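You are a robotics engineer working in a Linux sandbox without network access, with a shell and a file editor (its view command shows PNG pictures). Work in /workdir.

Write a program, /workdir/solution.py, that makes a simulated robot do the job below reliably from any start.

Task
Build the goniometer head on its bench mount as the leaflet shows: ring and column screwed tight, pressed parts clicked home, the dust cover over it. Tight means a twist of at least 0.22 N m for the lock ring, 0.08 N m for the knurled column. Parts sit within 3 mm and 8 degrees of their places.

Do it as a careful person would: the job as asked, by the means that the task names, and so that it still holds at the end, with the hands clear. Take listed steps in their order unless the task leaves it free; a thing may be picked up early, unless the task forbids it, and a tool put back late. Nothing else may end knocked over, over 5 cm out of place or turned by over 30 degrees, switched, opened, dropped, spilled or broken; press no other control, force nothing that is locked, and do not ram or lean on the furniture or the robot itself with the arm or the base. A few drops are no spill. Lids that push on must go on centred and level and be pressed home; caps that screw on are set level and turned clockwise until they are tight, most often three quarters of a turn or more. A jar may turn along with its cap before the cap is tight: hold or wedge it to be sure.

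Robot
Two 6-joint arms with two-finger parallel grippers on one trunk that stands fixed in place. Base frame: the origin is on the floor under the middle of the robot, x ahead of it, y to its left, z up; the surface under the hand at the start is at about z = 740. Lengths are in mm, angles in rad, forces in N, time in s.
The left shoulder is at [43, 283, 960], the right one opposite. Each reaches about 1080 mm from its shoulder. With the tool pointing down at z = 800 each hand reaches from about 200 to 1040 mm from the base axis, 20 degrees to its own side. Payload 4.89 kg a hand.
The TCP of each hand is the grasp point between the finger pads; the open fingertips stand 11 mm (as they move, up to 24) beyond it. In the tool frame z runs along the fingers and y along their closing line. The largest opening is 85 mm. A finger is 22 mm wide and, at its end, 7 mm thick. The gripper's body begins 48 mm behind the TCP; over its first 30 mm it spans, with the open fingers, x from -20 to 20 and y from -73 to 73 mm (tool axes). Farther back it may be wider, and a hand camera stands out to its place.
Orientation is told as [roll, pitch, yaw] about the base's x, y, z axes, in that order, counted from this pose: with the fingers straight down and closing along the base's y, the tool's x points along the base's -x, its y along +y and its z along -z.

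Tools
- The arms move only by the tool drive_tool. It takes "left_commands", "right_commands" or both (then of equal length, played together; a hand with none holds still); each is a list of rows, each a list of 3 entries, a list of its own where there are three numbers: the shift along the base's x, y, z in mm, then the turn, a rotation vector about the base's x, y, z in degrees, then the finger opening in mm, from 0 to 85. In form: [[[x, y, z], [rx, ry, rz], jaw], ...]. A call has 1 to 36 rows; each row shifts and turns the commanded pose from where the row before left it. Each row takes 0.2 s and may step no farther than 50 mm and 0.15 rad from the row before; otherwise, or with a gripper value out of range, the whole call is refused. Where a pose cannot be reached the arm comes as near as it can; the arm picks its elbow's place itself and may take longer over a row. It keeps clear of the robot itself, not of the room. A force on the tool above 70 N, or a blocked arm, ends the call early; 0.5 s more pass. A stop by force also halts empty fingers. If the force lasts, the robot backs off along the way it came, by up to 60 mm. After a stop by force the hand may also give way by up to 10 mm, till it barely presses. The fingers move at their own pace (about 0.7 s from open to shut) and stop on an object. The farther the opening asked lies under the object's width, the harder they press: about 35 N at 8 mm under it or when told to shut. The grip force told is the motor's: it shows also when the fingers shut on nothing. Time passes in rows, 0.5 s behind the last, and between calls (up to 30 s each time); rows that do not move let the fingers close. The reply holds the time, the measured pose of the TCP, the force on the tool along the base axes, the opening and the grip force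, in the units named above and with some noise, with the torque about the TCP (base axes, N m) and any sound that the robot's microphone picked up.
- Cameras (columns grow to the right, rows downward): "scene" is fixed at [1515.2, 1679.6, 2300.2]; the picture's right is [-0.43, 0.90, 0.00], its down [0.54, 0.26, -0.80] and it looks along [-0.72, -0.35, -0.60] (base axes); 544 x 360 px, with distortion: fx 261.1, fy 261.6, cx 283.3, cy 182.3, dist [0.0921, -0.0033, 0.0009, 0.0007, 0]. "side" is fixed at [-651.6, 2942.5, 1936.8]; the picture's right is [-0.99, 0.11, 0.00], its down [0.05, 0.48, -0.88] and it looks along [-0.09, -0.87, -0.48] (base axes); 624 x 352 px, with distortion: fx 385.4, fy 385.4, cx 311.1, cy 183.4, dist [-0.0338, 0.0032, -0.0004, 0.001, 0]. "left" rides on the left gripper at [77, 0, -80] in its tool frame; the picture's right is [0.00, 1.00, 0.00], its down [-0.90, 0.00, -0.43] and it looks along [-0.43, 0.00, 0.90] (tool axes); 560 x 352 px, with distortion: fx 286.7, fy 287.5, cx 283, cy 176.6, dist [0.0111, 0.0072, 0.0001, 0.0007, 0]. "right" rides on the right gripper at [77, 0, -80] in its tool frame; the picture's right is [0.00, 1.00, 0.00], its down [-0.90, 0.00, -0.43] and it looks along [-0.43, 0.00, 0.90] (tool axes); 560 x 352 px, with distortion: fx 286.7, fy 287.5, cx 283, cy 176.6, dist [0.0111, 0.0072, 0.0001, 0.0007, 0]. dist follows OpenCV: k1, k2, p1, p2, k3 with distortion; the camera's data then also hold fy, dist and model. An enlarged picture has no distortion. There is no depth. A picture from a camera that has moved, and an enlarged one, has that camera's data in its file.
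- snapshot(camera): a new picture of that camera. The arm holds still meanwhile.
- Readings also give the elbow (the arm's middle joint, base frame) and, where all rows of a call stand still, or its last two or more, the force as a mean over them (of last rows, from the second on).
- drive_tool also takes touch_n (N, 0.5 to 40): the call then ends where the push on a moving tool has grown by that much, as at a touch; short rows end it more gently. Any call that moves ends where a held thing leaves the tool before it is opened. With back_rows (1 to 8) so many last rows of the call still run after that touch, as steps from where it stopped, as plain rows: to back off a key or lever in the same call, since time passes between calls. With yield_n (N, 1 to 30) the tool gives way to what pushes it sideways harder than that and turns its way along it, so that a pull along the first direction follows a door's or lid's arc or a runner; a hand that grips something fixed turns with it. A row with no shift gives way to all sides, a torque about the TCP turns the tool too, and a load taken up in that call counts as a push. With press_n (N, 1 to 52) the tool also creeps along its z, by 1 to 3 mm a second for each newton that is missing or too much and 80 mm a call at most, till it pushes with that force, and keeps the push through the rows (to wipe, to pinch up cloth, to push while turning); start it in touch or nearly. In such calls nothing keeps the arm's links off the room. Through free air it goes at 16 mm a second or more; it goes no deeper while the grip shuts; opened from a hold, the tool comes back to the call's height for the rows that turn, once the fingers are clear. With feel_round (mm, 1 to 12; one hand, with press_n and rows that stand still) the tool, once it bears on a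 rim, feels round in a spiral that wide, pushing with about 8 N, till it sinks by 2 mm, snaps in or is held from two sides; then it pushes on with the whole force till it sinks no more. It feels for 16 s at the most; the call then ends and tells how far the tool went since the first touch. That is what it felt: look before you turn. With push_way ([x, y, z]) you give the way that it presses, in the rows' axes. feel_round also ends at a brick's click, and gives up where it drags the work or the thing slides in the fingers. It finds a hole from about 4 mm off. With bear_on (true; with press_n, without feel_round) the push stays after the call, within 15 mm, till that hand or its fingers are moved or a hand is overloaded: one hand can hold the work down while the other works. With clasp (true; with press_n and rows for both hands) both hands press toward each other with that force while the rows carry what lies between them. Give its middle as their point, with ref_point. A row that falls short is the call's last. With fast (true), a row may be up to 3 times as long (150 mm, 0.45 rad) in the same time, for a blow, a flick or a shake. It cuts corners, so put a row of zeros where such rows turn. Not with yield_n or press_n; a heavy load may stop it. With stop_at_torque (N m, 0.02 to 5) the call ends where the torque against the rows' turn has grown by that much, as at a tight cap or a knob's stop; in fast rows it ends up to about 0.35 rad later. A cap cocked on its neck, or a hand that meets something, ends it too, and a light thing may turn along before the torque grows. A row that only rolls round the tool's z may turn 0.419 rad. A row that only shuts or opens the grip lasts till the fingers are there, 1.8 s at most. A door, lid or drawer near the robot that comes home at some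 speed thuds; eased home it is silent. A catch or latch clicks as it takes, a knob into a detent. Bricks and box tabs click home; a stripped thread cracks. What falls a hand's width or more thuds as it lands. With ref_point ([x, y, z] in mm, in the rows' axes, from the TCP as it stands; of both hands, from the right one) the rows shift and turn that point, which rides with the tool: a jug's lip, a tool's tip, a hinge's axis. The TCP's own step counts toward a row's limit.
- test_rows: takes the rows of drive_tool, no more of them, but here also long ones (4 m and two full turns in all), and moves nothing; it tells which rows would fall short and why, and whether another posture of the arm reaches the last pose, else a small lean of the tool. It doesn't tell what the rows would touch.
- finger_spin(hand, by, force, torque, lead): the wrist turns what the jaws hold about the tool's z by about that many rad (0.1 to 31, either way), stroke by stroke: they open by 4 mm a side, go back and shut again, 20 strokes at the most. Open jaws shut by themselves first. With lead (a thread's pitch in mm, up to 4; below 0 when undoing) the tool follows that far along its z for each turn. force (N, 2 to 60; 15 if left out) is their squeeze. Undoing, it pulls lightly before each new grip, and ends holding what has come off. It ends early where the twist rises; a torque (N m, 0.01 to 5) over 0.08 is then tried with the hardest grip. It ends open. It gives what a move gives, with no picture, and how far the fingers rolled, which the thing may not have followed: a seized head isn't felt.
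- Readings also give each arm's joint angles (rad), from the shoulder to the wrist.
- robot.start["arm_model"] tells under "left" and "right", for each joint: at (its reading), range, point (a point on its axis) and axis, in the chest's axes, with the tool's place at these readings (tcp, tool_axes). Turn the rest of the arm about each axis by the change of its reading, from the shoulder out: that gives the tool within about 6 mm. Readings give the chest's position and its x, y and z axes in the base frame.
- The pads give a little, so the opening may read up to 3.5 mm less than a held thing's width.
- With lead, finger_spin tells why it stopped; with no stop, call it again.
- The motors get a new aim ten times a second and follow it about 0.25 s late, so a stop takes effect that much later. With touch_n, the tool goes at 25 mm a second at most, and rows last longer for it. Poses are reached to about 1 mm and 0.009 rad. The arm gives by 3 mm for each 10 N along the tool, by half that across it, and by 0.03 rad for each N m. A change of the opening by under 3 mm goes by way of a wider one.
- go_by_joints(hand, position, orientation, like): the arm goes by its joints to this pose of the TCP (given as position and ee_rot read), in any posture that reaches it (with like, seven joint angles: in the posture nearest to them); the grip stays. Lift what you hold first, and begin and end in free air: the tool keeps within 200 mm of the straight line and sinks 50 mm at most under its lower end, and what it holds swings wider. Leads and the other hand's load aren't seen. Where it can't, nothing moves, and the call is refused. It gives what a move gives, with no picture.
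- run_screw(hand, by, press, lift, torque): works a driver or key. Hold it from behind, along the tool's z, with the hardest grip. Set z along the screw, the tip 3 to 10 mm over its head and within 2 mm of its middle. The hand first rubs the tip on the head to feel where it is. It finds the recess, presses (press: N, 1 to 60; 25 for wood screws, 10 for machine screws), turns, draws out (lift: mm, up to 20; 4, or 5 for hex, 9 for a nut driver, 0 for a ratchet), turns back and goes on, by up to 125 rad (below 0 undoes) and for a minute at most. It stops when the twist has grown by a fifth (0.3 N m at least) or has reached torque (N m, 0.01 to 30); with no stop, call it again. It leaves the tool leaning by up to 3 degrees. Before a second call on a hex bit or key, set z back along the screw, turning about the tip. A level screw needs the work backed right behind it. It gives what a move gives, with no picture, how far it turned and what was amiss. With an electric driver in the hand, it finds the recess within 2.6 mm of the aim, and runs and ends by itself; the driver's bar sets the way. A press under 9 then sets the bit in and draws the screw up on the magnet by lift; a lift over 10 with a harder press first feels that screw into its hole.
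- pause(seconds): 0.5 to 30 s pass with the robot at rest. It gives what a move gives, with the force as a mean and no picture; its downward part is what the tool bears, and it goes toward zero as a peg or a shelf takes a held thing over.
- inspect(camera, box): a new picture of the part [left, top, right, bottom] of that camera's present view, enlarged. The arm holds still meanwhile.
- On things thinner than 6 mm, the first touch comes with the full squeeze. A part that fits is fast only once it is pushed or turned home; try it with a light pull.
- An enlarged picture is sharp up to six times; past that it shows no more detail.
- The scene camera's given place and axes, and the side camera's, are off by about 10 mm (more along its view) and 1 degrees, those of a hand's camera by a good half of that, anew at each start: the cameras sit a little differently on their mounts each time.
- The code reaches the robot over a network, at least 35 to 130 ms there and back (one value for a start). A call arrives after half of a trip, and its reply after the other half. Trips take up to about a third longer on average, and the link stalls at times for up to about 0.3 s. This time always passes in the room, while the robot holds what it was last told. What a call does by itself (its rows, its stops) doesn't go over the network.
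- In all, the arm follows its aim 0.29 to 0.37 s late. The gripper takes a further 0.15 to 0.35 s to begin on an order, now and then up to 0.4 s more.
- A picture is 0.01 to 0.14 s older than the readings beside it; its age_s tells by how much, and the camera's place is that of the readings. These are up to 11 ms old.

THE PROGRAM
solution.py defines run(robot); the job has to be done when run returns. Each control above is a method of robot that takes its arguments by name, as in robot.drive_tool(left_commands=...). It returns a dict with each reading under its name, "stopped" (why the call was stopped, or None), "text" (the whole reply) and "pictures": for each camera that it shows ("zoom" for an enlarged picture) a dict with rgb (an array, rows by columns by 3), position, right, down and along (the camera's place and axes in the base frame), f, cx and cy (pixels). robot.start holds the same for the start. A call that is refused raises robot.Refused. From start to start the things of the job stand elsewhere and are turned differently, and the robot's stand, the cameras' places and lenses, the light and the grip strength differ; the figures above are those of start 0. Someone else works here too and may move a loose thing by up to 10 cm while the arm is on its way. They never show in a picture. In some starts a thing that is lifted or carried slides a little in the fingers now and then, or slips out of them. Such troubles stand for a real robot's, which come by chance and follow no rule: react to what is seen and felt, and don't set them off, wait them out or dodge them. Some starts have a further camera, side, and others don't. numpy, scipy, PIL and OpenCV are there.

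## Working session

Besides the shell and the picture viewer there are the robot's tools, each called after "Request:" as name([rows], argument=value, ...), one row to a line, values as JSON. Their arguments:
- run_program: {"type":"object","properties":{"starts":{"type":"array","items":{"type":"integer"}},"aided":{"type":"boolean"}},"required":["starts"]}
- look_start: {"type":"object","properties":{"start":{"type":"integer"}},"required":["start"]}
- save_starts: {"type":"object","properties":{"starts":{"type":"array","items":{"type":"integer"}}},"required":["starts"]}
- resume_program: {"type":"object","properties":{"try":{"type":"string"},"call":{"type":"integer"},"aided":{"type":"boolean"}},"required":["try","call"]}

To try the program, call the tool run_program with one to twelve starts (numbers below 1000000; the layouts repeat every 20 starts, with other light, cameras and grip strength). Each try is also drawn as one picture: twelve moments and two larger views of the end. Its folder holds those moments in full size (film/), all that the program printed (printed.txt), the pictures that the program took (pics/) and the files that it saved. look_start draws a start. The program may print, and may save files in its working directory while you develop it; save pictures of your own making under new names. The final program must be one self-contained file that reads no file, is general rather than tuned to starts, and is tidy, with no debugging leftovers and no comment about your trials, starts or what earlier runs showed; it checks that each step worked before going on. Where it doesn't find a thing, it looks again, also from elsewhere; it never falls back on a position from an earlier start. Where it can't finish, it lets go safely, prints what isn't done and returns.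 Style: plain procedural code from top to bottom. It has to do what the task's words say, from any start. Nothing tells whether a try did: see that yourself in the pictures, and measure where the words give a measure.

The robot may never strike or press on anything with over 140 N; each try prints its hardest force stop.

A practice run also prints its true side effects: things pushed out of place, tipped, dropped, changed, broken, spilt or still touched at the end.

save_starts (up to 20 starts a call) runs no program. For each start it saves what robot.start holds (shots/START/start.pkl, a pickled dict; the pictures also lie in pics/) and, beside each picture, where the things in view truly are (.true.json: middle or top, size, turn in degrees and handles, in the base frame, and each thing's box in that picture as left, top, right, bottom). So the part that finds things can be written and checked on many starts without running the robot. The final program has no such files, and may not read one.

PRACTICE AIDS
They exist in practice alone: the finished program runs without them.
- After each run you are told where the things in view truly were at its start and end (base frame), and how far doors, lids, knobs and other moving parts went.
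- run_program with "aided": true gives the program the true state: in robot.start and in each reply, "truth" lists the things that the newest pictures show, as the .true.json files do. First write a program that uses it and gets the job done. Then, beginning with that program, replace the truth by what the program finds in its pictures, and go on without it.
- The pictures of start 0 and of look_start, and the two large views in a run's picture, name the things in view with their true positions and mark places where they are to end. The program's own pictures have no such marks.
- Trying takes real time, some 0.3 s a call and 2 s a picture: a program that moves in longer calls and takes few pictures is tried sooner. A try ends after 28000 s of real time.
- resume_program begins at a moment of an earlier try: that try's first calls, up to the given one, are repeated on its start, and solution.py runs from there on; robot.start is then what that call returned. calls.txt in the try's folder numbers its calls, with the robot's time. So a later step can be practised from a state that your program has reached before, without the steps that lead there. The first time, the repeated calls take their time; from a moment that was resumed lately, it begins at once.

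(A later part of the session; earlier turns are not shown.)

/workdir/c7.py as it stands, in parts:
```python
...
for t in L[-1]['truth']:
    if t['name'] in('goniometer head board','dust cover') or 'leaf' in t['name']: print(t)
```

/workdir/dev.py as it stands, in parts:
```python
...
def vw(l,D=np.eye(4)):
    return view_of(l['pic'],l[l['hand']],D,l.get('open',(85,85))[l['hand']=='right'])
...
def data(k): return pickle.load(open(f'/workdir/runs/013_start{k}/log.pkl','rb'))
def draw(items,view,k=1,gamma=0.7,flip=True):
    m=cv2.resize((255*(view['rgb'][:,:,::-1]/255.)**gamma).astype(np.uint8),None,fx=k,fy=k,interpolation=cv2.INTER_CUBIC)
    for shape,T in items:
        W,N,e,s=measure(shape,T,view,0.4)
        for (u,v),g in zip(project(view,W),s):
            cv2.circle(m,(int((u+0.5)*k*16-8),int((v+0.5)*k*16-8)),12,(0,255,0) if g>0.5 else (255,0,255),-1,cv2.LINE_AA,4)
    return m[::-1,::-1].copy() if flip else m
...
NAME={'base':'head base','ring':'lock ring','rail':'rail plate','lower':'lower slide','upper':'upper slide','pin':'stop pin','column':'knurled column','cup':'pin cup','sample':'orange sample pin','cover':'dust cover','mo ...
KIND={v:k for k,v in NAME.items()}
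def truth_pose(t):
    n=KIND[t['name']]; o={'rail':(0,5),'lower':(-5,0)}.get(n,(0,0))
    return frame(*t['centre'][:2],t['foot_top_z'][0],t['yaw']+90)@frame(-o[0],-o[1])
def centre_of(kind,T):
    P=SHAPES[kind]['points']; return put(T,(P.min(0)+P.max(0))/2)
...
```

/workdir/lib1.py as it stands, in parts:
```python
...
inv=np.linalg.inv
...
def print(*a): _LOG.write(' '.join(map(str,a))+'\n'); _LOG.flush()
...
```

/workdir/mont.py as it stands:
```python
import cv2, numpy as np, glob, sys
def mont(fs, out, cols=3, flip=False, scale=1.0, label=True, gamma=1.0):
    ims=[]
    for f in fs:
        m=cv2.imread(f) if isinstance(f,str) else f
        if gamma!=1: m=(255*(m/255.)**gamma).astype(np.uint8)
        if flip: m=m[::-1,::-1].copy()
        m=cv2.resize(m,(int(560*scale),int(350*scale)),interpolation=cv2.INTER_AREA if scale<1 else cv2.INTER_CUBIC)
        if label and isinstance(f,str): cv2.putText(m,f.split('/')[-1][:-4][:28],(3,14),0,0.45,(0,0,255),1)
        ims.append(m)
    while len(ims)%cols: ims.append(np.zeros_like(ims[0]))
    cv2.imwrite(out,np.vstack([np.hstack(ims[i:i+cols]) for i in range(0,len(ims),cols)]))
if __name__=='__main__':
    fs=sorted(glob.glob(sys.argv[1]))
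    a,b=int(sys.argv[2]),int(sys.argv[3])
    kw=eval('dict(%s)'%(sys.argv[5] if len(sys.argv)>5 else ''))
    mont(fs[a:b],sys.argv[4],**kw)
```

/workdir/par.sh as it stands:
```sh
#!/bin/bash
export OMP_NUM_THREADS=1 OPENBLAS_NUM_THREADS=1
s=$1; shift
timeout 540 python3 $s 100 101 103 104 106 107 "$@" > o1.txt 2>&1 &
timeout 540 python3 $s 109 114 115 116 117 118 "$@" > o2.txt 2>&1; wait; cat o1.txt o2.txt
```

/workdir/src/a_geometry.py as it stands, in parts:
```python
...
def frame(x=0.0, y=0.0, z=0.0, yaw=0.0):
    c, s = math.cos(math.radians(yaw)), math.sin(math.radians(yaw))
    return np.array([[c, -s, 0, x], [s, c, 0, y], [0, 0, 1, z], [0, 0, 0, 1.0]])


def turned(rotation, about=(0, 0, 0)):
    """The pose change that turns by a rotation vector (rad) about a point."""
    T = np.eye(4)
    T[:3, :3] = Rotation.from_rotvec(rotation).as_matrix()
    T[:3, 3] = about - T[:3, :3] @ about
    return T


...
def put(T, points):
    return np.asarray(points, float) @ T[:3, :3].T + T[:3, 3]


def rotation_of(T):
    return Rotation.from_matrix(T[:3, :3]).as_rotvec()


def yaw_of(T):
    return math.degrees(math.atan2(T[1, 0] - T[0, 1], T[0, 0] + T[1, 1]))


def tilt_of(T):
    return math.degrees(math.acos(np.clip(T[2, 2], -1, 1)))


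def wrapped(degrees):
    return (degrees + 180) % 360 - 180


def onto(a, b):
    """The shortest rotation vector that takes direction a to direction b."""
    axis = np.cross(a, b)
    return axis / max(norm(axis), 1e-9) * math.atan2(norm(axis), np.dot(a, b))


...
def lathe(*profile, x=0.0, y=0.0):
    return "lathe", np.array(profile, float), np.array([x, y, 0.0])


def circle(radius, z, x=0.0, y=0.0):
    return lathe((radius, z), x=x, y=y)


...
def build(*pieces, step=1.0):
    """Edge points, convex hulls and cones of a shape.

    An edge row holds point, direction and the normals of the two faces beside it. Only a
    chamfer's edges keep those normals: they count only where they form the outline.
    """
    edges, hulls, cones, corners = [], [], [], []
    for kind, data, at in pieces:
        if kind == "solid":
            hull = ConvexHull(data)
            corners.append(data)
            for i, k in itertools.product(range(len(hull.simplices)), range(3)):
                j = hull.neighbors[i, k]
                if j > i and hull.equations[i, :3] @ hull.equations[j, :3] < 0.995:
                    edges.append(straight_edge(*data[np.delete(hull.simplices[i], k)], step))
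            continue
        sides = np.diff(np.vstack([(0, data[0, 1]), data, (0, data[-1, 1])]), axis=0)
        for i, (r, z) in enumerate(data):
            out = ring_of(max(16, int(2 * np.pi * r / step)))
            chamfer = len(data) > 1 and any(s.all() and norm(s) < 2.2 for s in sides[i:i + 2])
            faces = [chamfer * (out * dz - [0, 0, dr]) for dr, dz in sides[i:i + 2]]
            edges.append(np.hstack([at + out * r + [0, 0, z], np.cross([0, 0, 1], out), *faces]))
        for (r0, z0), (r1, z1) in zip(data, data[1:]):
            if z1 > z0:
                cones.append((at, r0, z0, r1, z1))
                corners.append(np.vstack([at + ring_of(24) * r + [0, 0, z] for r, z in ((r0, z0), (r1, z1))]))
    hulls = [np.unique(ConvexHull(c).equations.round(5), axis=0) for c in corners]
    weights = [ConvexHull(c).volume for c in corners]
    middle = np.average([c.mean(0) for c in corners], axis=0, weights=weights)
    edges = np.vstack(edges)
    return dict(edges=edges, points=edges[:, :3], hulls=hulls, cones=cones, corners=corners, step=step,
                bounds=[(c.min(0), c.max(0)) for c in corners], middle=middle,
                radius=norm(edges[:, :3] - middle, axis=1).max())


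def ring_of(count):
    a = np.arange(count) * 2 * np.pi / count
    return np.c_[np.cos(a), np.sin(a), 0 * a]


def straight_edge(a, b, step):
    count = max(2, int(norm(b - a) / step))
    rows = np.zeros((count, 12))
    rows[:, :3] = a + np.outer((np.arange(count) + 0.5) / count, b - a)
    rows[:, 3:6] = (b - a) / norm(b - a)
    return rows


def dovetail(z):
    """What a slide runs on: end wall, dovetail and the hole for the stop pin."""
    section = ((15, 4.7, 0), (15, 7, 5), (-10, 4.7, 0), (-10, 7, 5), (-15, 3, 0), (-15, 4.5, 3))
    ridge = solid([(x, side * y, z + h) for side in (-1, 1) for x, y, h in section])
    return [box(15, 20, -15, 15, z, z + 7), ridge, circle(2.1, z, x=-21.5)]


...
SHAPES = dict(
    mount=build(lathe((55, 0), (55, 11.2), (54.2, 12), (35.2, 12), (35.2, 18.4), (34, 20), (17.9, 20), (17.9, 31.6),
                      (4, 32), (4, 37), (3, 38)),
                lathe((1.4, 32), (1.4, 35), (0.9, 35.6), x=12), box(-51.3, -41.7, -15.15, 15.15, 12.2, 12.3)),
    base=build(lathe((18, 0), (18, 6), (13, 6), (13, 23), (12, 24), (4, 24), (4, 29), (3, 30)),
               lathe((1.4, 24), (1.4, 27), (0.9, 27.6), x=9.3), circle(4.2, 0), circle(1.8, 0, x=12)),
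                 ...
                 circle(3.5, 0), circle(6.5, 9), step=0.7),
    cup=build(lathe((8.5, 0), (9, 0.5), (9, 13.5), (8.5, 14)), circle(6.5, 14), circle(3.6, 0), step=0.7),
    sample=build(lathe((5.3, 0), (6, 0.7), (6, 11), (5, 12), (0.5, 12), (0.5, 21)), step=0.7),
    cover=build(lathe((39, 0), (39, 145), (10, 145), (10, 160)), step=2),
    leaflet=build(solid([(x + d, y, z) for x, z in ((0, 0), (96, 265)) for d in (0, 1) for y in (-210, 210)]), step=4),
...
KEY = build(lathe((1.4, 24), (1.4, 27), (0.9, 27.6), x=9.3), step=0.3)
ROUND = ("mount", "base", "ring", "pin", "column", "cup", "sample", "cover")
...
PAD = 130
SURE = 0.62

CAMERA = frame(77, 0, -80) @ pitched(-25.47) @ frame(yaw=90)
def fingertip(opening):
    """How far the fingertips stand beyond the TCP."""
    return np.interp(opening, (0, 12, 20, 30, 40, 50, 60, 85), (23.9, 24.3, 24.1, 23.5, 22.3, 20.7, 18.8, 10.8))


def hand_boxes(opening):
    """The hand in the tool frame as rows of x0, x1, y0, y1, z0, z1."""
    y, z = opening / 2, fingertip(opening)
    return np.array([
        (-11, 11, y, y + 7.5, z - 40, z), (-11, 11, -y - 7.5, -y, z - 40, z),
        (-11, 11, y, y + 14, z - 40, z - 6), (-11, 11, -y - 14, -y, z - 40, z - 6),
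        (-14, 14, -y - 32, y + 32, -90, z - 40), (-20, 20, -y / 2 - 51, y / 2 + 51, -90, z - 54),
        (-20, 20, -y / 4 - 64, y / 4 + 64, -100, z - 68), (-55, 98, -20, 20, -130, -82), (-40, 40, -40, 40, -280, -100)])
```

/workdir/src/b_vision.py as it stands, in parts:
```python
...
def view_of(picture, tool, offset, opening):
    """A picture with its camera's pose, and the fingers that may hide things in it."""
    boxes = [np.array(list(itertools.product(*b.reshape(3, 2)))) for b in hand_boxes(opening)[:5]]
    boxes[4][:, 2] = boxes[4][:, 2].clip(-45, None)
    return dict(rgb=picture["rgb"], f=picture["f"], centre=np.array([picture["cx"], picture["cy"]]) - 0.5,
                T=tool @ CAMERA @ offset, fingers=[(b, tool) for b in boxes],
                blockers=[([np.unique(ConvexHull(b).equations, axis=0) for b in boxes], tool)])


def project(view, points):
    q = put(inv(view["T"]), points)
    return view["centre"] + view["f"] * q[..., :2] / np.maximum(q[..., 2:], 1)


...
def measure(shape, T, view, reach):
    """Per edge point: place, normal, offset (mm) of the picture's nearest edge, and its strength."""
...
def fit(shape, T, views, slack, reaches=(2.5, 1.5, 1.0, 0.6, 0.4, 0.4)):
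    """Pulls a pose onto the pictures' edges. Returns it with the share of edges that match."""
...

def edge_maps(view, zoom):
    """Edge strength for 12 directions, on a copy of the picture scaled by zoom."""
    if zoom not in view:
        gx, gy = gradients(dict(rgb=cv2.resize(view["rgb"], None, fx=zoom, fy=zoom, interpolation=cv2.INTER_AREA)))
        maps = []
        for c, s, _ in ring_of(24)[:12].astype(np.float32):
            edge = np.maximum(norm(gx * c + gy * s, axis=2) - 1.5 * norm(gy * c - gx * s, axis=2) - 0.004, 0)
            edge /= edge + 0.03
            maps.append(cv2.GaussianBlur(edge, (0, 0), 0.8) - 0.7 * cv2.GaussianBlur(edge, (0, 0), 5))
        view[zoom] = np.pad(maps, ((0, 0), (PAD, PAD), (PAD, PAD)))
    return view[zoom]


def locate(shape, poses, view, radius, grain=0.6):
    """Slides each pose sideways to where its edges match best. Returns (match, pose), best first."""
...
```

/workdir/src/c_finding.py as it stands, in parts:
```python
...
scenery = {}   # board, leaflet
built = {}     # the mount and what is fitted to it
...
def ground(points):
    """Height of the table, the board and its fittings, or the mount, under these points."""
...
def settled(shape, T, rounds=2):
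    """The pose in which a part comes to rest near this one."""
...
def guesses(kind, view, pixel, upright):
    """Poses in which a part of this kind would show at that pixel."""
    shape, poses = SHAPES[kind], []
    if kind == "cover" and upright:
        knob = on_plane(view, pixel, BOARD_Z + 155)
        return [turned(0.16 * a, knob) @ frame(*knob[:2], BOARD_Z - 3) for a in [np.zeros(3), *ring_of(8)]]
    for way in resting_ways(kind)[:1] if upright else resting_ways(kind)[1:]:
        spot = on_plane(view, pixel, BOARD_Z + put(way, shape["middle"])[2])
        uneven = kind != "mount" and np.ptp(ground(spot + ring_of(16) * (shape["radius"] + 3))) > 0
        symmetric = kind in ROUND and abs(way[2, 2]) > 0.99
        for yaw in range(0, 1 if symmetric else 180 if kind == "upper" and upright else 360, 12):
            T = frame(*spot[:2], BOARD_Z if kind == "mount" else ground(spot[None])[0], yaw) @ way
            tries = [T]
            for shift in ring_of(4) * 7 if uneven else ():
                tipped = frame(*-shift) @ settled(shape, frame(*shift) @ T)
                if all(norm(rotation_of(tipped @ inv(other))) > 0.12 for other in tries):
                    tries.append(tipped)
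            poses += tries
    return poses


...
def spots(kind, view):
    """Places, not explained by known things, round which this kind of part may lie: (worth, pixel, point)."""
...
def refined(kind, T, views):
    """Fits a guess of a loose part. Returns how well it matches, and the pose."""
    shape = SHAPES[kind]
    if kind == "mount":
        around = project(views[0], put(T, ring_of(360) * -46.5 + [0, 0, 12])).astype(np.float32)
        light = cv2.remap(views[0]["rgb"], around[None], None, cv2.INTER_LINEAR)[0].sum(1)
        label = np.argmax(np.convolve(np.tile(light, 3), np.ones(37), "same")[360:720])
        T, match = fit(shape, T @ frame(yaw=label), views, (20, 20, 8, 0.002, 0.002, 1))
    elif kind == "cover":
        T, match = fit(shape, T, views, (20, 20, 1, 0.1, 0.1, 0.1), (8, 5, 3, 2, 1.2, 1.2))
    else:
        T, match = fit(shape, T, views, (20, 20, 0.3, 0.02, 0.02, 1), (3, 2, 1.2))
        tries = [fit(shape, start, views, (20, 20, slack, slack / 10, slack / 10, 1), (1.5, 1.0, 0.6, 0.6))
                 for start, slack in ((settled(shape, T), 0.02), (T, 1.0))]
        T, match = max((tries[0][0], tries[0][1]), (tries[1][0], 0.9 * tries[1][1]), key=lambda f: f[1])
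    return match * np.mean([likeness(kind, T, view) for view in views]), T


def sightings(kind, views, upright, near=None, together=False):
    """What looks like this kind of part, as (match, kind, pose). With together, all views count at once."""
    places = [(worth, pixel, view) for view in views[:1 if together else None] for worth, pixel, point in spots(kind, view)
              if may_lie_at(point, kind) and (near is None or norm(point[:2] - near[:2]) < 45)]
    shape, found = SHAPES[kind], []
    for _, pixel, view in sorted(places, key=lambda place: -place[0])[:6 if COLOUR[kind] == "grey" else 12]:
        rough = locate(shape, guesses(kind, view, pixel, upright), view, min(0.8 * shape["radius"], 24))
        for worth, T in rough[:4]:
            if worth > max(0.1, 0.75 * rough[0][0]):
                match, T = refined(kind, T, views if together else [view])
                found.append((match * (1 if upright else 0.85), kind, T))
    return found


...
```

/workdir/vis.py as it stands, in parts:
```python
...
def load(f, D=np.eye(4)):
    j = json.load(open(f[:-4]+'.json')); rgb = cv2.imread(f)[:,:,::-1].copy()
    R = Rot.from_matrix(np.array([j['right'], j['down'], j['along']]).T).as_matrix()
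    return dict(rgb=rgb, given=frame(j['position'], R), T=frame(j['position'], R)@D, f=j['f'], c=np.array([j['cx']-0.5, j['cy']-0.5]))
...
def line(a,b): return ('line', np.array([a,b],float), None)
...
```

```bash
cd /workdir && cp -r src src_old && python3 - <<'E'
import re
p='src/a_geometry.py'; s=open(p).read()
s=s.replace('''    T[:3, :3] = Rotation.from_rotvec(rotation).as_matrix()
''','''    T[:3, :3] = cv2.Rodrigues(np.array(rotation, float))[0]
''')
s=s.replace('''    edges, hulls, cones, corners = [], [], [], []
''','''    edges, lines, cones, corners = [], [], [], []
''')
s=s.replace('''                    edges.append(straight_edge(*data''','''                    lines.append(straight_edge(*data''')
s=s.replace('''    weights = [ConvexHull''','''    edges += [line[is_crease(line, hulls)] for line in lines]
    weights = [ConvexHull''')
s=s.replace('''def dovetail(z):''','''def is_crease(line, hulls):
    """Which points of a straight edge show: not those where two pieces join flush."""
    around = put(turned(onto([0, 0, 1], line[0, 3:6])) @ frame(yaw=7), 0.04 * ring_of(12))
    probes = line[:, None, :3] + around
    filled = np.any([(probes @ planes[:, :3].T + planes[:, 3]).max(2) < 0 for planes in hulls], axis=0).sum(1)
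    return filled % 6 > 0


def dovetail(z):''')
s=s.replace('''circle(6.5, 14), circle(3.6, 0), step=0.7),''','''circle(6.5, 14), circle(3.6, 0), circle(9, 6), circle(9, 10),
              step=0.7),''')
s=s.replace("lathe((39, 0), (39, 145), (10, 145), (10, 160))","lathe((39, 0), (39, 141), (10, 141), (10, 159), (9, 160))")
s=s.replace("SURE = 0.62\n","")
s=s.replace('''def hand_boxes(opening):
    """The hand in the tool frame as rows of x0, x1, y0, y1, z0, z1."""
    y, z = opening / 2, fingertip(opening)
    return np.array([
        (-11, 11, y, y + 7.5, z - 40, z), (-11, 11, -y - 7.5, -y, z - 40, z),
''','''def hand_boxes(opening, shut):
    """The room that the hand takes between two openings, as rows of x0, x1, y0, y1, z0, z1 in the tool frame."""
    y, z = opening / 2, fingertip(shut)
    return np.array([
        (-11, 11, shut / 2, y + 7.5, z - 40, z), (-11, 11, -y - 7.5, -shut / 2, z - 40, z),
''')
s=s.replace('''def hand_boxes(''','''def corners_of(boxes):
    return np.array([list(itertools.product(*b.reshape(3, 2))) for b in boxes])


def hand_boxes(''')
open(p,'w').write(s)
p='src/b_vision.py'; s=open(p).read()
s=s.replace("boxes = [np.array(list(itertools.product(*b.reshape(3, 2)))) for b in hand_boxes(opening)[:5]]","boxes = corners_of(hand_boxes(opening, opening)[:5])")
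s=s.replace('''def edge_maps(''','''def support(shape, T, views):
    """The edge points that the pictures bear out, less a toll for each one that they don't."""
    _, _, errors, strengths = map(np.concatenate, zip(*[measure(shape, T, view, 0.5) for view in views]))
    return (strengths * np.exp(-0.5 * (errors / 0.25) ** 2) - 0.35).sum()


def edge_maps(''')
open(p,'w').write(s)
p='src/c_finding.py'; s=open(p).read()
s=s.replace('''            for shift in ring_of(4) * 7 if uneven else ():
                tipped = frame(*-shift) @ settled(shape, frame(*shift) @ T)
''','''            for shift in np.vstack([ring_of(4) * r for r in ((2, 5, 8, 12) if symmetric else (7,))]) if uneven else ():
                tipped = frame(*-shift) @ settled(shape, frame(*shift) @ T, 2 + 2 * symmetric)
''')
s=s.replace('''        tries = [fit(shape, start, views, (20, 20, slack, slack / 10, slack / 10, 1), (1.5, 1.0, 0.6, 0.6))
                 for start, slack in ((settled(shape, T), 0.02), (T, 1.0))]
        T, match = max((tries[0][0], tries[0][1]), (tries[1][0], 0.9 * tries[1][1]), key=lambda f: f[1])
''','''        free = T
        T, match = fit(shape, settled(shape, T, 3), views, (20, 20, 0.005, 5e-4, 5e-4, 1), (1.5, 1.0, 0.6, 0.6))
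        if np.ptp(ground(put(T, shape["middle"]) + ring_of(16) * (shape["radius"] + 3))) > 0:
            free, worth = fit(shape, free, views, (20, 20, 0.3, 0.1, 0.1, 1), (1.5, 1.0, 0.6, 0.6))
            if 0.9 * worth > match:
                T, match = free, 0.9 * worth
''')
s=s.replace('''def sightings(''','''def likeliest(kind, T, views, slack):
    """Settles which way round a part lies, among the poses that look almost the same."""
    shape, poses = SHAPES[kind], [T]
    if kind in ("rail", "lower", "upper"):
        middle = np.mean(shape["bounds"][0], axis=0)
        poses += [T @ turned([0, 0, np.pi / (1 + (kind == "upper"))], middle)]
    if kind in ("ring", "pin", "cup"):
        across = np.cross([0, 0, 1], T[:3, 2]) if abs(T[2, 2]) < 0.5 else T[:3, 0]
        middle = [0, 0, 18 if kind == "pin" and abs(T[2, 2]) < 0.5 else shape["points"][:, 2].max() / 2]
        poses += [turned(np.pi * across / norm(across), put(T, middle)) @ T]
    tries = [fit(shape, pose, views, slack, (1.5, 1.0, 0.6, 0.4, 0.4)) for pose in poses]
    T, match = max(tries, key=lambda f: support(shape, f[0], views) + 4 * (f is tries[0]))
    if kind == "base":
        worths = {yaw: support(KEY, T @ frame(yaw=yaw), views) for yaw in range(0, 360, 3)}
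        yaw = max(worths, key=worths.get)
        if worths[yaw] > worths[0] + 5:
            T = T @ frame(yaw=yaw)
        tries = [T @ frame(yaw=yaw) for yaw in np.arange(-4, 4.1, 0.5)]
        T = max(tries, key=lambda pose: support(KEY, pose, views))
    return T, match


def sightings(''')
open(p,'w').write(s)
E
cat > f6.py <<'E'
from dev import *
Ds=pickle.load(open('D.pkl','rb'))
only=[a for a in sys.argv[1:] if not a.isdigit()]
RES=(1,1,0.005,5e-4,5e-4,0.1)
for k in [int(a) for a in sys.argv[1:] if a.isdigit()]:
    L=data(k); tr={t['name']:t for t in L[-1]['truth']}; built['mount']=truth_pose(tr['bench mount']); scenery['board']=built['mount']; o=[]
    l=tr['goniometer head leaflet']; scenery['leaflet']=frame(*l['centre'][:2],740,l['yaw']+90)@frame(-94)
    for i,l in enumerate(L):
        if l['tag'][0]!='A': continue
        t=l['tag'][1]; kind=KIND[t['name']]; vs=[vw(x,Ds[k,l['hand']]) for x in L[i:i+2]]; t0=time.time()
        if (only and kind not in only) or (kind=='cover' and not only): continue
        near=np.array(t['centre'])
        f=sightings(kind,vs,True,near,True)+(sightings(kind,vs,False,near,True) if kind in ('pin','cup','column','sample') else [])
        if not f: o.append(kind+' NONE'); continue
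        q,_,T=max(f,key=lambda f:f[0]); s=''
        C=[vw(x,Ds[k,l['hand']]) for x in L[i+2:i+3] if x['tag'][0]=='C']
        for w in (vs,C):
            if not w: continue
            T0=T; T,m=likeliest(kind,T,w,RES)
            d=centre_of(kind,T)-near; dt=tilt_of(T)-t['tilt']; dy=0 if kind in ROUND and kind!='base' else wrapped(yaw_of(T)-t['yaw']-90)
            if kind=='upper': dy=wrapped(2*dy)/2
            s+='/%.2f%s%s'%(m,'!' if norm(rotation_of(inv(T0)@T))>0.3 else '','(%.1f,%.1f,%.1f t%.0f/%d y%.0f)'%(*d,dt,t['tilt'],dy) if np.abs(d).max()>1.0 or abs(dt)>2 or abs(dy)>2.5 else '')
        o.append('%s %.2f%s'%(kind[:3],q,s)+(' %.0fs'%(time.time()-t0) if time.time()-t0>10 else ''))
    print(k,' | '.join(o),flush=True)
E
time ./par.sh f6.py
```

```text
100 bas 0.35/0.55!/0.52(0.7,-0.3,-0.0 t0/0 y-6) | rin 0.40/0.50/0.72 | upp 0.55/0.65/0.83 | low 0.44/0.53/0.71 | rai 0.45/0.54/0.62 | pin 0.37/0.66 | sam 0.23/0.54 | pin 0.40/0.69 | cup 0.37/0.69 | col 0.41/0.69
101 upp 0.57/0.74/0.79!(-0.9,-0.5,-0.0 t0/0 y90) | cup 0.40/0.68/0.73 | low 0.45/0.61/0.71 | pin 0.37/0.75/0.75 | rin 0.43/0.57/0.77 | bas 0.35/0.57!/0.73 | pin 0.34/0.67/0.76 | col 0.43/0.70/0.80 | sam 0.31/0.70/0.70 | rai 0.47/0.53/0.69
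103 low 0.38/0.45/0.70 | pin 0.38/0.77/0.75 | rai 0.41/0.48/0.67 | rin 0.45/0.60/0.75 | upp 0.53/0.71(-0.8,0.0,1.9 t1/17 y1)/0.71(-0.8,-0.4,1.9 t1/17 y1) | cup 0.22/0.54(-1.2,-0.1,-3.0 t-29/29 y0) | sam 0.24/0.60 | col 0.42/0.66/0.73 | pin 0.39/0.66/0.77 | bas 0.40/0.58!/0.77
104 cup 0.32/0.48/0.71 | bas 0.29/0.46!(0.8,-0.0,-0.1 t0/18 y-4)/0.77 | rai 0.51/0.62/0.67 | low 0.44/0.51/0.70 | rin 0.40/0.50/0.68 | pin 0.32/0.70(0.7,0.1,-0.8 t2/0 y0)/0.72(0.4,0.1,-0.8 t2/0 y0) | pin 0.39/0.76 | sam 0.24/0.57 | upp 0.59/0.71/0.85 | col 0.43/0.76/0.72
106 upp 0.43/0.66(-0.6,0.3,1.4 t-2/13 y-89)/0.65!(-0.9,0.2,1.4 t-2/13 y1) | rai 0.35/0.46(0.1,1.1,-0.5 t-0/12 y-0)/0.61 | col 0.30/0.59/0.79 | low 0.31/0.54(0.1,1.6,0.5 t0/0 y1)/0.47(0.1,2.3,0.5 t0/0 y1) | rin 0.37/0.53/0.71 | bas 0.36/0.52/0.73 | pin 0.18/0.53(-0.6,-0.4,1.8 t8/90 y0)/0.78(-0.8,-0.6,1.8 t8/90 y0) | sam 0.22/0.53/0.63 | cup 0.28/0.58/0.68 | pin 0.23/0.58
107 pin 0.38/0.69/0.77 | rin 0.44/0.61/0.74 | upp 0.59/0.77/0.82 | col 0.40/0.68/0.79 | bas 0.35/0.53!(-0.0,-0.4,0.0 t0/0 y-4)/0.69 | low 0.43/0.55/0.65 | rai 0.44/0.53/0.65 | sam 0.30/0.69 | pin 0.39/0.72 | cup 0.37/0.71/0.83
109 upp 0.55/0.67/0.81 | pin 0.35/0.70/0.73 | bas 0.36/0.53/0.70 | rin 0.38/0.52/0.73 | low 0.54/0.60/0.79 | rai 0.46/0.52/0.77 | cup 0.40/0.68/0.75 | pin 0.26/0.51/0.86 | sam 0.25/0.59/0.66 | col 0.37/0.61/0.75
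114 rin 0.51/0.70/0.76 | upp 0.55/0.62/0.81 | bas 0.34/0.48!/0.77 | low 0.46/0.57/0.72 | rai 0.42/0.51/0.61 | pin 0.38/0.67/0.78 | sam 0.28/0.68/0.72 | pin 0.38/0.75(0.8,0.2,-1.1 t1/0 y0)/0.88(0.5,0.2,-1.1 t1/0 y0) | cup 0.42/0.74 | col 0.17/0.46(-0.8,0.6,-0.2 t8/82 y0)
115 rin 0.24/0.43/0.58 | upp 0.43/0.56/0.87 | bas 0.30/0.46!(-0.4,0.2,0.0 t0/0 y4)/0.64 | pin 0.27/0.69/0.85 | sam 0.29/0.68/0.68 | cup 0.38/0.62/0.76 | rai 0.50/0.59 | pin 0.45/0.83 | col 0.45/0.72 | low 0.55/0.64/0.71
116 upp 0.27/0.47!/0.74 | col 0.38/0.69/0.74 | cup 0.26/0.58/0.75 | bas 0.32/0.48!(0.2,0.4,-0.0 t0/0 y-3)/0.70 | rin 0.43/0.58/0.75 | low 0.47/0.63/0.06 | pin 0.18/0.52/0.76 | pin 0.23/0.66 | sam 0.23/0.54 | rai 0.36/0.44/0.71
117 pin 0.26/0.56(-0.4,1.7,-0.0 t0/0 y0)/0.75 | low 0.32/0.52(-0.6,1.7,-0.4 t-0/13 y1)/0.72 | upp 0.37/0.55!(-0.2,1.6,-0.0 t0/0 y-89)/0.85! | rin 0.34/0.53/0.75 | pin 0.40/0.75/0.81 | bas 0.37/0.54(0.4,-0.5,-0.0 t-1/15 y-4)/0.70(0.5,-0.4,-0.0 t-1/15 y-7) | sam 0.35/0.67/0.73 | cup 0.41/0.72 | col 0.44/0.75/0.77 | rai 0.51/0.63
118 upp 0.48/0.59!(0.3,-0.0,0.0 t0/0 y-90)/0.74! | rin 0.24/0.49/0.65 | low 0.44/0.56/0.65 | rai 0.51/0.57/0.63 | cup 0.39/0.61/0.72 | col 0.42/0.66/0.74 | sam 0.26/0.59/0.66 | pin 0.41/0.69/0.73 | bas 0.36/0.55! | pin 0.28/0.70
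real	1m19.356s
user	2m30.765s
sys	0m1.159s
```

```bash
cd /workdir && cat > f8.py <<'E'
from dev import *
Ds=pickle.load(open('D.pkl','rb'))
RES=(1,1,0.005,5e-4,5e-4,0.1)
def crop(m,v,T,kind,k,S=270):
    c=project(v,centre_of(kind,T)); c=(np.array([559,349])-c)*k; r=SHAPES[kind]['radius']*1.2*v['f']/put(inv(v['T']),T[:3,3])[2]*k
    return cv2.resize(cv2.getRectSubPix(m,(int(2*r),int(2*r)),tuple(map(float,c))),(S,S),interpolation=cv2.INTER_AREA)
rows=[]
for a in sys.argv[1:]:
    kind,k,*n=a.split(':'); k=int(k); n=int(n[0]) if n else 0
    L=data(k); tr={t['name']:t for t in L[-1]['truth']}; built['mount']=truth_pose(tr['bench mount']); scenery['board']=built['mount']
    i=[i for i,l in enumerate(L) if l['tag'][0]=='A' and l['tag'][1]['name']==NAME[kind]][n]; t=L[i]['tag'][1]
    vs=[vw(x,Ds[k,x['hand']]) for x in L[i:i+3] if x['tag'][0] in 'ABC' and x['tag'][1] is t or x['tag'][1]==t]
    near=np.array(t['centre']); f=sightings(kind,vs[:2],True,near,True)+(sightings(kind,vs[:2],False,near,True) if kind in ('pin','cup','column','sample') else [])
    q,_,T=max(f,key=lambda f:f[0]); T,m=likeliest(kind,T,vs[:2],RES); T,m=likeliest(kind,T,vs[-1:],RES)
    print(a,q,m,centre_of(kind,T)-near,tilt_of(T),yaw_of(T),t['yaw']+90,t['tilt'],t['centre'],t['size'],t['foot_top_z'])
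    rows.append(np.hstack([crop(draw(it,v,k=3,gamma=0.55),v,T,kind,3) for v in vs[-2:] for it in ([],[(SHAPES[kind],T)])]))
cv2.imwrite('v/a.png',np.vstack(rows))
E
OMP_NUM_THREADS=1 python3 f8.py upper:101 upper:103 upper:118 lower:106 base:117
```

```text
upper:101 0.5666411209507334 0.78533964765143 [-0.92 -0.53 -0.  ] 0.001972786223260055 177.97028296079418 268.0 0 [409.0, 83.0, 750.0] [30.0, 30.0, 20.0] [740.0, 760.0]
upper:103 0.5250251608125607 0.7133754485675907 [-0.84 -0.41  1.92] 17.676127195951572 78.00036422685405 257.0 17 [448.0, -17.0, 755.0] [30.0, 30.0, 20.0] [740.0, 769.0]
upper:118 0.47732537325549085 0.7412913250999437 [ 0.07 -0.35 -0.  ] 0.0072807178044547675 -111.4054928062546 248.0 0 [471.0, 143.0, 750.0] [30.0, 30.0, 20.0] [740.0, 760.0]
lower:106 0.3112635782928626 0.46747951704519497 [0.12 2.34 0.5 ] 0.014002211274492424 -179.22150745718088 180.0 0 [565.0, 156.0, 757.0] [30.0, 50.0, 19.0] [748.0, 767.0]
base:117 0.37111925766352266 0.6952888017742774 [ 0.51 -0.35 -0.03] 14.287881323294675 -7.640254065074665 -1.0 15 [543.0, -73.0, 759.0] [36.0, 36.0, 30.0] [740.0, 778.0]
```

View /workdir/v/a.png

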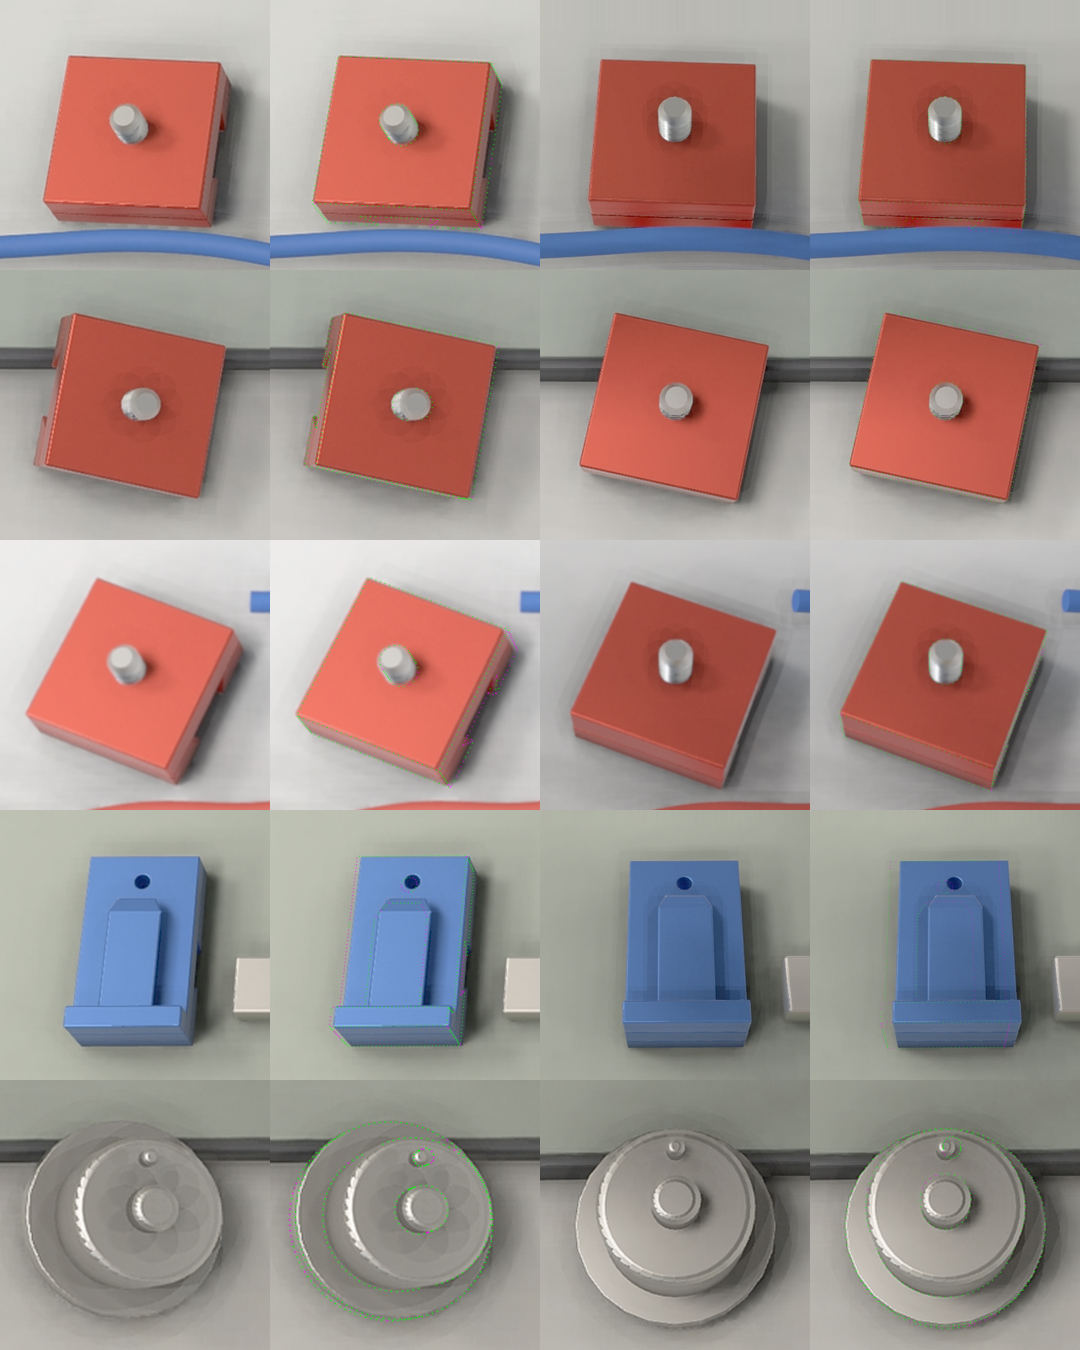

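```bash
cd /workdir && cat > f9.py <<'E'
from dev import *
Ds=pickle.load(open('D.pkl','rb'))
for a in sys.argv[1:]:
    kind,k,*n=a.split(':'); k=int(k); n=int(n[0]) if n else 0
    L=data(k); tr={t['name']:t for t in L[-1]['truth']}; built['mount']=truth_pose(tr['bench mount']); scenery['board']=built['mount']
    i=[i for i,l in enumerate(L) if l['tag'][0]=='A' and l['tag'][1]['name']==NAME[kind]][n]; t=L[i]['tag'][1]
    vs=[vw(x,Ds[k,x['hand']]) for x in L[i:i+3] if x['tag'][1]==t]; sh=SHAPES[kind]
    near=np.array(t['centre']); f=sightings(kind,vs[:2],True,near,True)+(sightings(kind,vs[:2],False,near,True) if kind in ('pin','cup','column','sample') else [])
    print(a,t['centre'],t['foot_top_z'],t['tilt'],'board',tr['goniometer head board']['centre'],tr['goniometer head board']['yaw'],built['mount'][:2,3])
    for q,_,T in sorted(f,key=lambda f:-f[0])[:5]:
        P=put(T,sh['points']); T2,m=fit(sh,T,vs,(20,20,5,.3,.3,1),(2,1.5,1,.6,.4,.4,.4)); P2=put(T2,sh['points'])
        print('  %.2f'%q,centre_of(kind,T)-near,'t%.1f'%tilt_of(T),'low %.1f gap %.1f'%(P[:,2].min(),(P[:,2]-ground(P)).min()),'| free %.2f'%m,centre_of(kind,T2)-near,'t%.1f'%tilt_of(T2),'low %.1f gap %.1f'%(P2[:,2].min(),(P2[:,2]-ground(P2)).min()))
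E
OMP_NUM_THREADS=1 python3 f9.py upper:103 upper:106 lower:106 cup:103 pin:106:0 pin:104:0
```

```text
upper:103 [448.0, -17.0, 755.0] [740.0, 769.0] 17 board [590.0, 20.0, 752.0] -90.0 [570.  20.]
  0.53 [-0.77  0.02  1.92] t17.7 low 742.2 gap 2.2 | free 0.66 [-0.65 -0.03  2.06] t20.5 low 741.7 gap 1.7
  0.52 [-0.7   0.01  2.14] t19.4 low 742.1 gap 2.1 | free 0.64 [-0.61 -0.05  1.96] t20.5 low 741.6 gap 1.6
  0.49 [-0.49 -0.05  1.2 ] t19.8 low 741.0 gap 1.0 | free 0.64 [-0.61 -0.05  1.96] t20.5 low 741.6 gap 1.6
  0.43 [-0.61 -0.02 -0.55] t15.9 low 739.9 gap -0.3 | free 0.65 [-0.64 -0.03  2.04] t20.5 low 741.7 gap 1.7
upper:106 [495.0, 119.0, 755.0] [740.0, 769.0] 13 board [640.0, -30.0, 752.0] -90.0 [620. -30.]
  0.43 [-0.56  0.31  1.36] t11.0 low 742.7 gap 0.8 | free 0.61 [-0.26  0.08 -0.09] t13.4 low 740.4 gap 0.4
  0.42 [-0.58  0.32  1.55] t10.9 low 742.9 gap 1.0 | free 0.62 [-0.26  0.09 -0.13] t13.3 low 740.4 gap 0.2
  0.39 [-0.32  0.57 -0.58] t13.0 low 740.0 gap -0.2 | free 0.62 [-0.26  0.1  -0.01] t13.7 low 740.4 gap 0.4
  0.39 [-0.23  0.15 -0.54] t13.1 low 740.0 gap -0.2 | free 0.62 [-0.25  0.22  0.53] t16.0 low 740.3 gap 0.3
lower:106 [565.0, 156.0, 757.0] [748.0, 767.0] 0 board [640.0, -30.0, 752.0] -90.0 [620. -30.]
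  0.31 [0.09 1.59 0.5 ] t0.0 low 748.0 gap -0.0 | free 0.44 [-1.06  0.21  4.47] t2.3 low 751.2 gap 3.2
cup:103 [449.0, -136.0, 750.0] [738.0, 762.0] 29 board [590.0, 20.0, 752.0] -90.0 [570.  20.]
  0.22 [-1.17 -0.11 -3.  ] t0.0 low 740.0 gap -0.0 | free 0.61 [-1.16 -0.32 -0.55] t3.3 low 742.0 gap 2.0
  0.19 [-1.15 -0.1  -3.  ] t0.0 low 740.0 gap -0.0 | free 0.60 [-1.16 -0.34 -0.59] t3.4 low 741.9 gap 1.9
  0.19 [-1.16 -0.11 -3.  ] t0.0 low 740.0 gap -0.0 | free 0.61 [-1.19 -0.31 -0.49] t3.2 low 742.0 gap 2.0
  0.19 [-1.16 -0.11 -3.  ] t0.0 low 740.0 gap -0.0 | free 0.61 [-1.17 -0.32 -0.52] t3.3 low 742.0 gap 2.0
  0.12 [-0.89  0.01 -3.  ] t180.0 low 740.0 gap -0.0 | free 0.48 [-0.95  0.03 -0.94] t177.6 low 741.7 gap 1.7
pin:106:0 [495.0, -227.0, 746.0] [739.0, 753.0] 90 board [640.0, -30.0, 752.0] -90.0 [620. -30.]
  0.18 [-0.6  -0.42  1.79] t97.6 low 740.0 gap -0.0 | free 0.64 [-0.39 -0.54  1.39] t83.0 low 740.4 gap 0.4
  0.17 [ 0.46 -0.43  1.8 ] t97.7 low 740.0 gap -0.0 | free 0.62 [ 0.54 -0.56  0.06] t92.6 low 739.4 gap -3.1
  0.16 [-5.31 -0.4   2.71] t82.9 low 741.7 gap 1.7 | free 0.52 [-6.1  -0.48  1.82] t96.9 low 740.2 gap 0.2
  0.10 [ 0.91 -1.03  1.79] t97.6 low 740.0 gap -0.0 | free 0.36 [ 1.04 -1.01 -0.47] t107.8 low 735.5 gap -4.5
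  0.04 [-8.86 -3.2   9.  ] t0.0 low 740.0 gap 0.0 | free 0.33 [-8.59 -2.58 10.99] t5.4 low 741.9 gap 1.9
pin:104:0 [711.0, 47.0, 763.0] [748.0, 778.0] 0 board [590.0, -30.0, 752.0] -90.0 [570. -30.]
  0.32 [ 0.66  0.08 -0.82] t2.1 low 747.1 gap -0.9 | free 0.75 [ 0.87  0.07 -1.92] t0.9 low 746.1 gap -1.9
  0.20 [ 2.33  1.27 -0.  ] t180.0 low 748.0 gap -0.0 | free 0.56 [0.81 0.07 3.91] t179.2 low 751.8 gap 3.8
```

```bash
cd /workdir && cat > f10.py <<'E'
from dev import *
Ds=pickle.load(open('D.pkl','rb'))
kind,k='lower',106
L=data(k); tr={t['name']:t for t in L[-1]['truth']}; built['mount']=truth_pose(tr['bench mount']); scenery['board']=built['mount']
i=[i for i,l in enumerate(L) if l['tag'][0]=='A' and l['tag'][1]['name']==NAME[kind]][0]; t=L[i]['tag'][1]
vs=[vw(x,Ds[k,x['hand']]) for x in L[i:i+3]]; sh=SHAPES[kind]; T0=truth_pose(t)
for w in (vs[:1],vs[1:2],vs[2:],vs[:2]):
    T,m=fit(sh,T0,w,(20,20,0.005,5e-4,5e-4,1),(1.5,1,.6,.6)); print(m,(T-T0)[:3,3],yaw_of(T))
for w,p,pt in spots(kind,vs[0]):
    for worth,T in locate(sh,guesses(kind,vs[0],p,True),vs[0],24)[:4]:
        print(worth,centre_of(kind,T)-t['centre'],yaw_of(T),tilt_of(T)); T2,m=fit(sh,T,vs[:2],(20, 20, 0.3, 0.02, 0.02, 1), (3, 2, 1.2)); print('    ',m,centre_of(kind,T2)-t['centre'],yaw_of(T2),tilt_of(T2))
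E
OMP_NUM_THREADS=1 python3 f10.py
```

```text
0.79576730490499 [ 0.2   0.14 -0.  ] -179.1785163231993
0.793715956919127 [0.04 1.53 0.  ] -179.31777414427106
0.8613602471337135 [ 0.18 -0.36  0.  ] -179.23628122850073
0.6155640277468342 [0.11 0.18 0.  ] -179.20497641173748
0.45391732 [0.25 0.48 0.5 ] 180.0 0.0
     0.7497270720152707 [-0.32  0.66  2.38] -179.13167399481858 0.842206377326648
0.26639184 [ 0.04 -0.07  0.5 ] 0.0 0.0
     0.5257200595583345 [0.11 0.57 3.34] 0.7551756646619965 3.8499422227721896
0.1615944 [ 2.21 -1.05  4.16] -168.0 15.465321685496212
     0.5969862486040077 [ 0.13 -0.42  3.87] -176.5179617720875 7.845648236613118
0.15921825 [ 1.3  -2.68  0.5 ] -168.0 0.0
     0.43828495038908466 [ 0.93 -2.2   0.8 ] -169.45196483603874 2.4306400667984533
```

```bash
cd /workdir && cat > f11.py <<'E'
from dev import *
Ds=pickle.load(open('D.pkl','rb'))
for k in (106,117,101):
  L=data(k); tr={t['name']:t for t in L[-1]['truth']}
  print(k,[ (h,Ds[k,h][:3,3],np.degrees(rotation_of(Ds[k,h]))) for h in ('left','right')])
  for i,l in enumerate(L):
    if l['tag'][0] not in 'ABC' or l['tag'][1]['tilt']>0 or 'cover' in l['tag'][1]['name']: continue
    t=l['tag'][1]; kind=KIND[t['name']]; p=l['pic']; v=vw(l,Ds[k,l['hand']]); T0=truth_pose(t); sh=SHAPES[kind]
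    C=np.eye(4); C[:3,:3]=np.c_[p['right'],p['down'],p['along']]; C[:3,3]=p['position']; E=inv(l[l['hand']]@CAMERA)@C
    T=locate(sh,[T0],v,4)[0][1]; T,m=fit(sh,T,[v],(20,20,0.005,5e-4,5e-4,1),(1.5,1,.6,.6))
    if l['tag'][0]=='A': print('\n',l['hand'][0],kind[:3],end=' ')
    print(l['tag'][0],'%.2f'%m,(T-T0)[:2,3],'age %.2f'%p.get('age_s',-1),'%.1f'%norm(E[:3,3]) ,end=' | ')
  print()
E
OMP_NUM_THREADS=1 python3 f11.py
```

```text
106 [('left', array([ 0.73, -1.46,  7.06]), array([-0.24,  0.43, -0.26])), ('right', array([ 4.94, -1.17, -3.01]), array([-0.29, -0.63, -0.28]))]

 l col A 0.88 [ 0.12 -0.01] age 0.04 0.6 | B 0.83 [-0.02  0.95] age 0.04 0.7 | C 0.87 [ 0.18 -0.09] age 0.02 0.6 | 
 l low A 0.80 [0.2  0.14] age 0.02 0.9 | B 0.79 [0.04 1.53] age 0.03 1.0 | C 0.86 [ 0.18 -0.36] age 0.05 0.3 | 
 l rin A 0.88 [0.1  0.11] age 0.03 0.5 | B 0.77 [-0.27  1.24] age 0.02 0.6 | C 0.82 [-0.03  0.11] age 0.03 0.7 | 
 l bas A 0.83 [0.05 0.44] age 0.04 0.8 | B 0.80 [-0.13  1.26] age 0.02 0.7 | C 0.81 [0.06 0.06] age 0.03 0.7 | 
 r sam A 0.71 [0.18 0.35] age 0.04 0.6 | B 0.75 [-0.38 -0.65] age 0.04 0.7 | C 0.77 [-0.13  0.23] age 0.02 0.5 | 
 r cup A 0.69 [ 0.69 -1.67] age 0.05 0.6 | B 0.71 [-0.14 -0.5 ] age 0.03 0.5 | C 0.76 [0.18 0.04] age 0.04 0.5 | 
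117 [('left', array([ 0.66,  1.81, 17.28]), array([-0.24,  0.8 , -0.14])), ('right', array([ 1.01,  3.79, -2.22]), array([-0.3 , -0.01,  0.74]))]

 l pin A 0.79 [-0.06 -0.09] age 0.02 1.0 | B 0.83 [-0.54  1.65] age 0.04 0.9 | C 0.84 [0.1  0.18] age 0.03 0.9 | 
 l upp A 0.96 [0.55 0.34] age 0.02 0.7 | B 0.85 [-0.53  1.38] age 0.03 1.2 | C 0.92 [-0.19  0.04] age 0.04 1.0 | 
 l rin A 0.91 [0.05 0.26] age 0.03 1.0 | B 0.75 [-0.73  1.66] age 0.03 0.8 | C 0.85 [-0.02 -0.15] age 0.04 0.9 | 
 r pin A 0.89 [ 0.35 -0.14] age 0.04 1.1 | B 0.89 [ 0.14 -0.34] age 0.04 0.8 | C 0.89 [-0.24 -0.34] age 0.04 0.9 | 
 r sam A 0.88 [ 0.14 -0.24] age 0.04 1.2 | B 0.81 [ 0.07 -0.54] age 0.04 0.9 | C 0.84 [ 0.33 -0.31] age 0.05 1.1 | 
 r cup A 0.71 [ 0.45 -1.94] age 0.04 0.5 | B 0.60 [-0.96  0.58] age 0.04 0.8 | 
 r col A 0.84 [ 0.61 -0.21] age 0.03 0.9 | B 0.83 [ 0.58 -0.18] age 0.04 0.8 | C 0.87 [ 0.2 -0.3] age 0.02 1.1 | 
 r rai A 0.72 [-0.21  0.46] age 0.02 1.1 | B 0.74 [-0.22  0.52] age 0.03 0.8 | 
101 [('left', array([-2.35, -7.75,  2.69]), array([ 0.04, -0.13, -0.32])), ('right', array([  7.34,   4.92, -10.12]), array([0.29, 0.2 , 0.62]))]

 l upp A 0.91 [-0.62 -0.3 ] age 0.04 0.5 | B 0.83 [-0.59 -0.5 ] age 0.02 0.6 | C 0.84 [-0.91 -0.53] age 0.03 0.6 | 
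 l cup A 0.66 [ 0.25 -1.58] age 0.04 0.4 | B 0.82 [0.06 0.17] age 0.04 0.8 | C 0.81 [ 0.02 -0.23] age 0.05 0.7 | 
 l low A 0.75 [0.05 0.58] age 0.04 0.7 | B 0.77 [0.09 0.26] age 0.03 0.8 | C 0.80 [-0.39  0.15] age 0.03 0.8 | 
 l pin A 0.95 [-0.07  0.15] age 0.04 0.7 | B 0.89 [-0.32  0.34] age 0.02 0.3 | C 0.83 [ 0.17 -0.12] age 0.04 1.0 | 
 l rin A 0.77 [-0.03  0.17] age 0.03 0.6 | B 0.78 [-0.11  0.75] age 0.05 0.7 | C 0.85 [-0.5  -0.21] age 0.02 0.7 | 
 l bas A 0.74 [-0.02  0.3 ] age 0.03 0.6 | B 0.75 [0.3  0.66] age 0.04 0.7 | C 0.80 [-0.01 -0.07] age 0.02 0.9 | 
 l pin A 0.93 [ 0.37 -0.13] age 0.04 0.7 | B 0.89 [0.12 0.23] age 0.04 0.7 | C 0.85 [-0.15 -0.39] age 0.04 0.8 | 
 r col A 0.85 [ 0.01 -0.14] age 0.04 0.7 | B 0.82 [ 0.1  -0.35] age 0.03 0.9 | C 0.87 [ 0.09 -0.03] age 0.04 0.8 | 
 r sam A 0.88 [-0.12  0.38] age 0.03 0.7 | B 0.78 [-0.04  0.28] age 0.04 1.1 | C 0.81 [-0.23 -0.15] age 0.03 1.0 | 
 r rai A 0.71 [ 0.03 -0.12] age 0.04 0.9 | B 0.72 [ 0.53 -0.06] age 0.05 0.9 | C 0.76 [ 0.25 -0.07] age 0.04 0.8 | 
```

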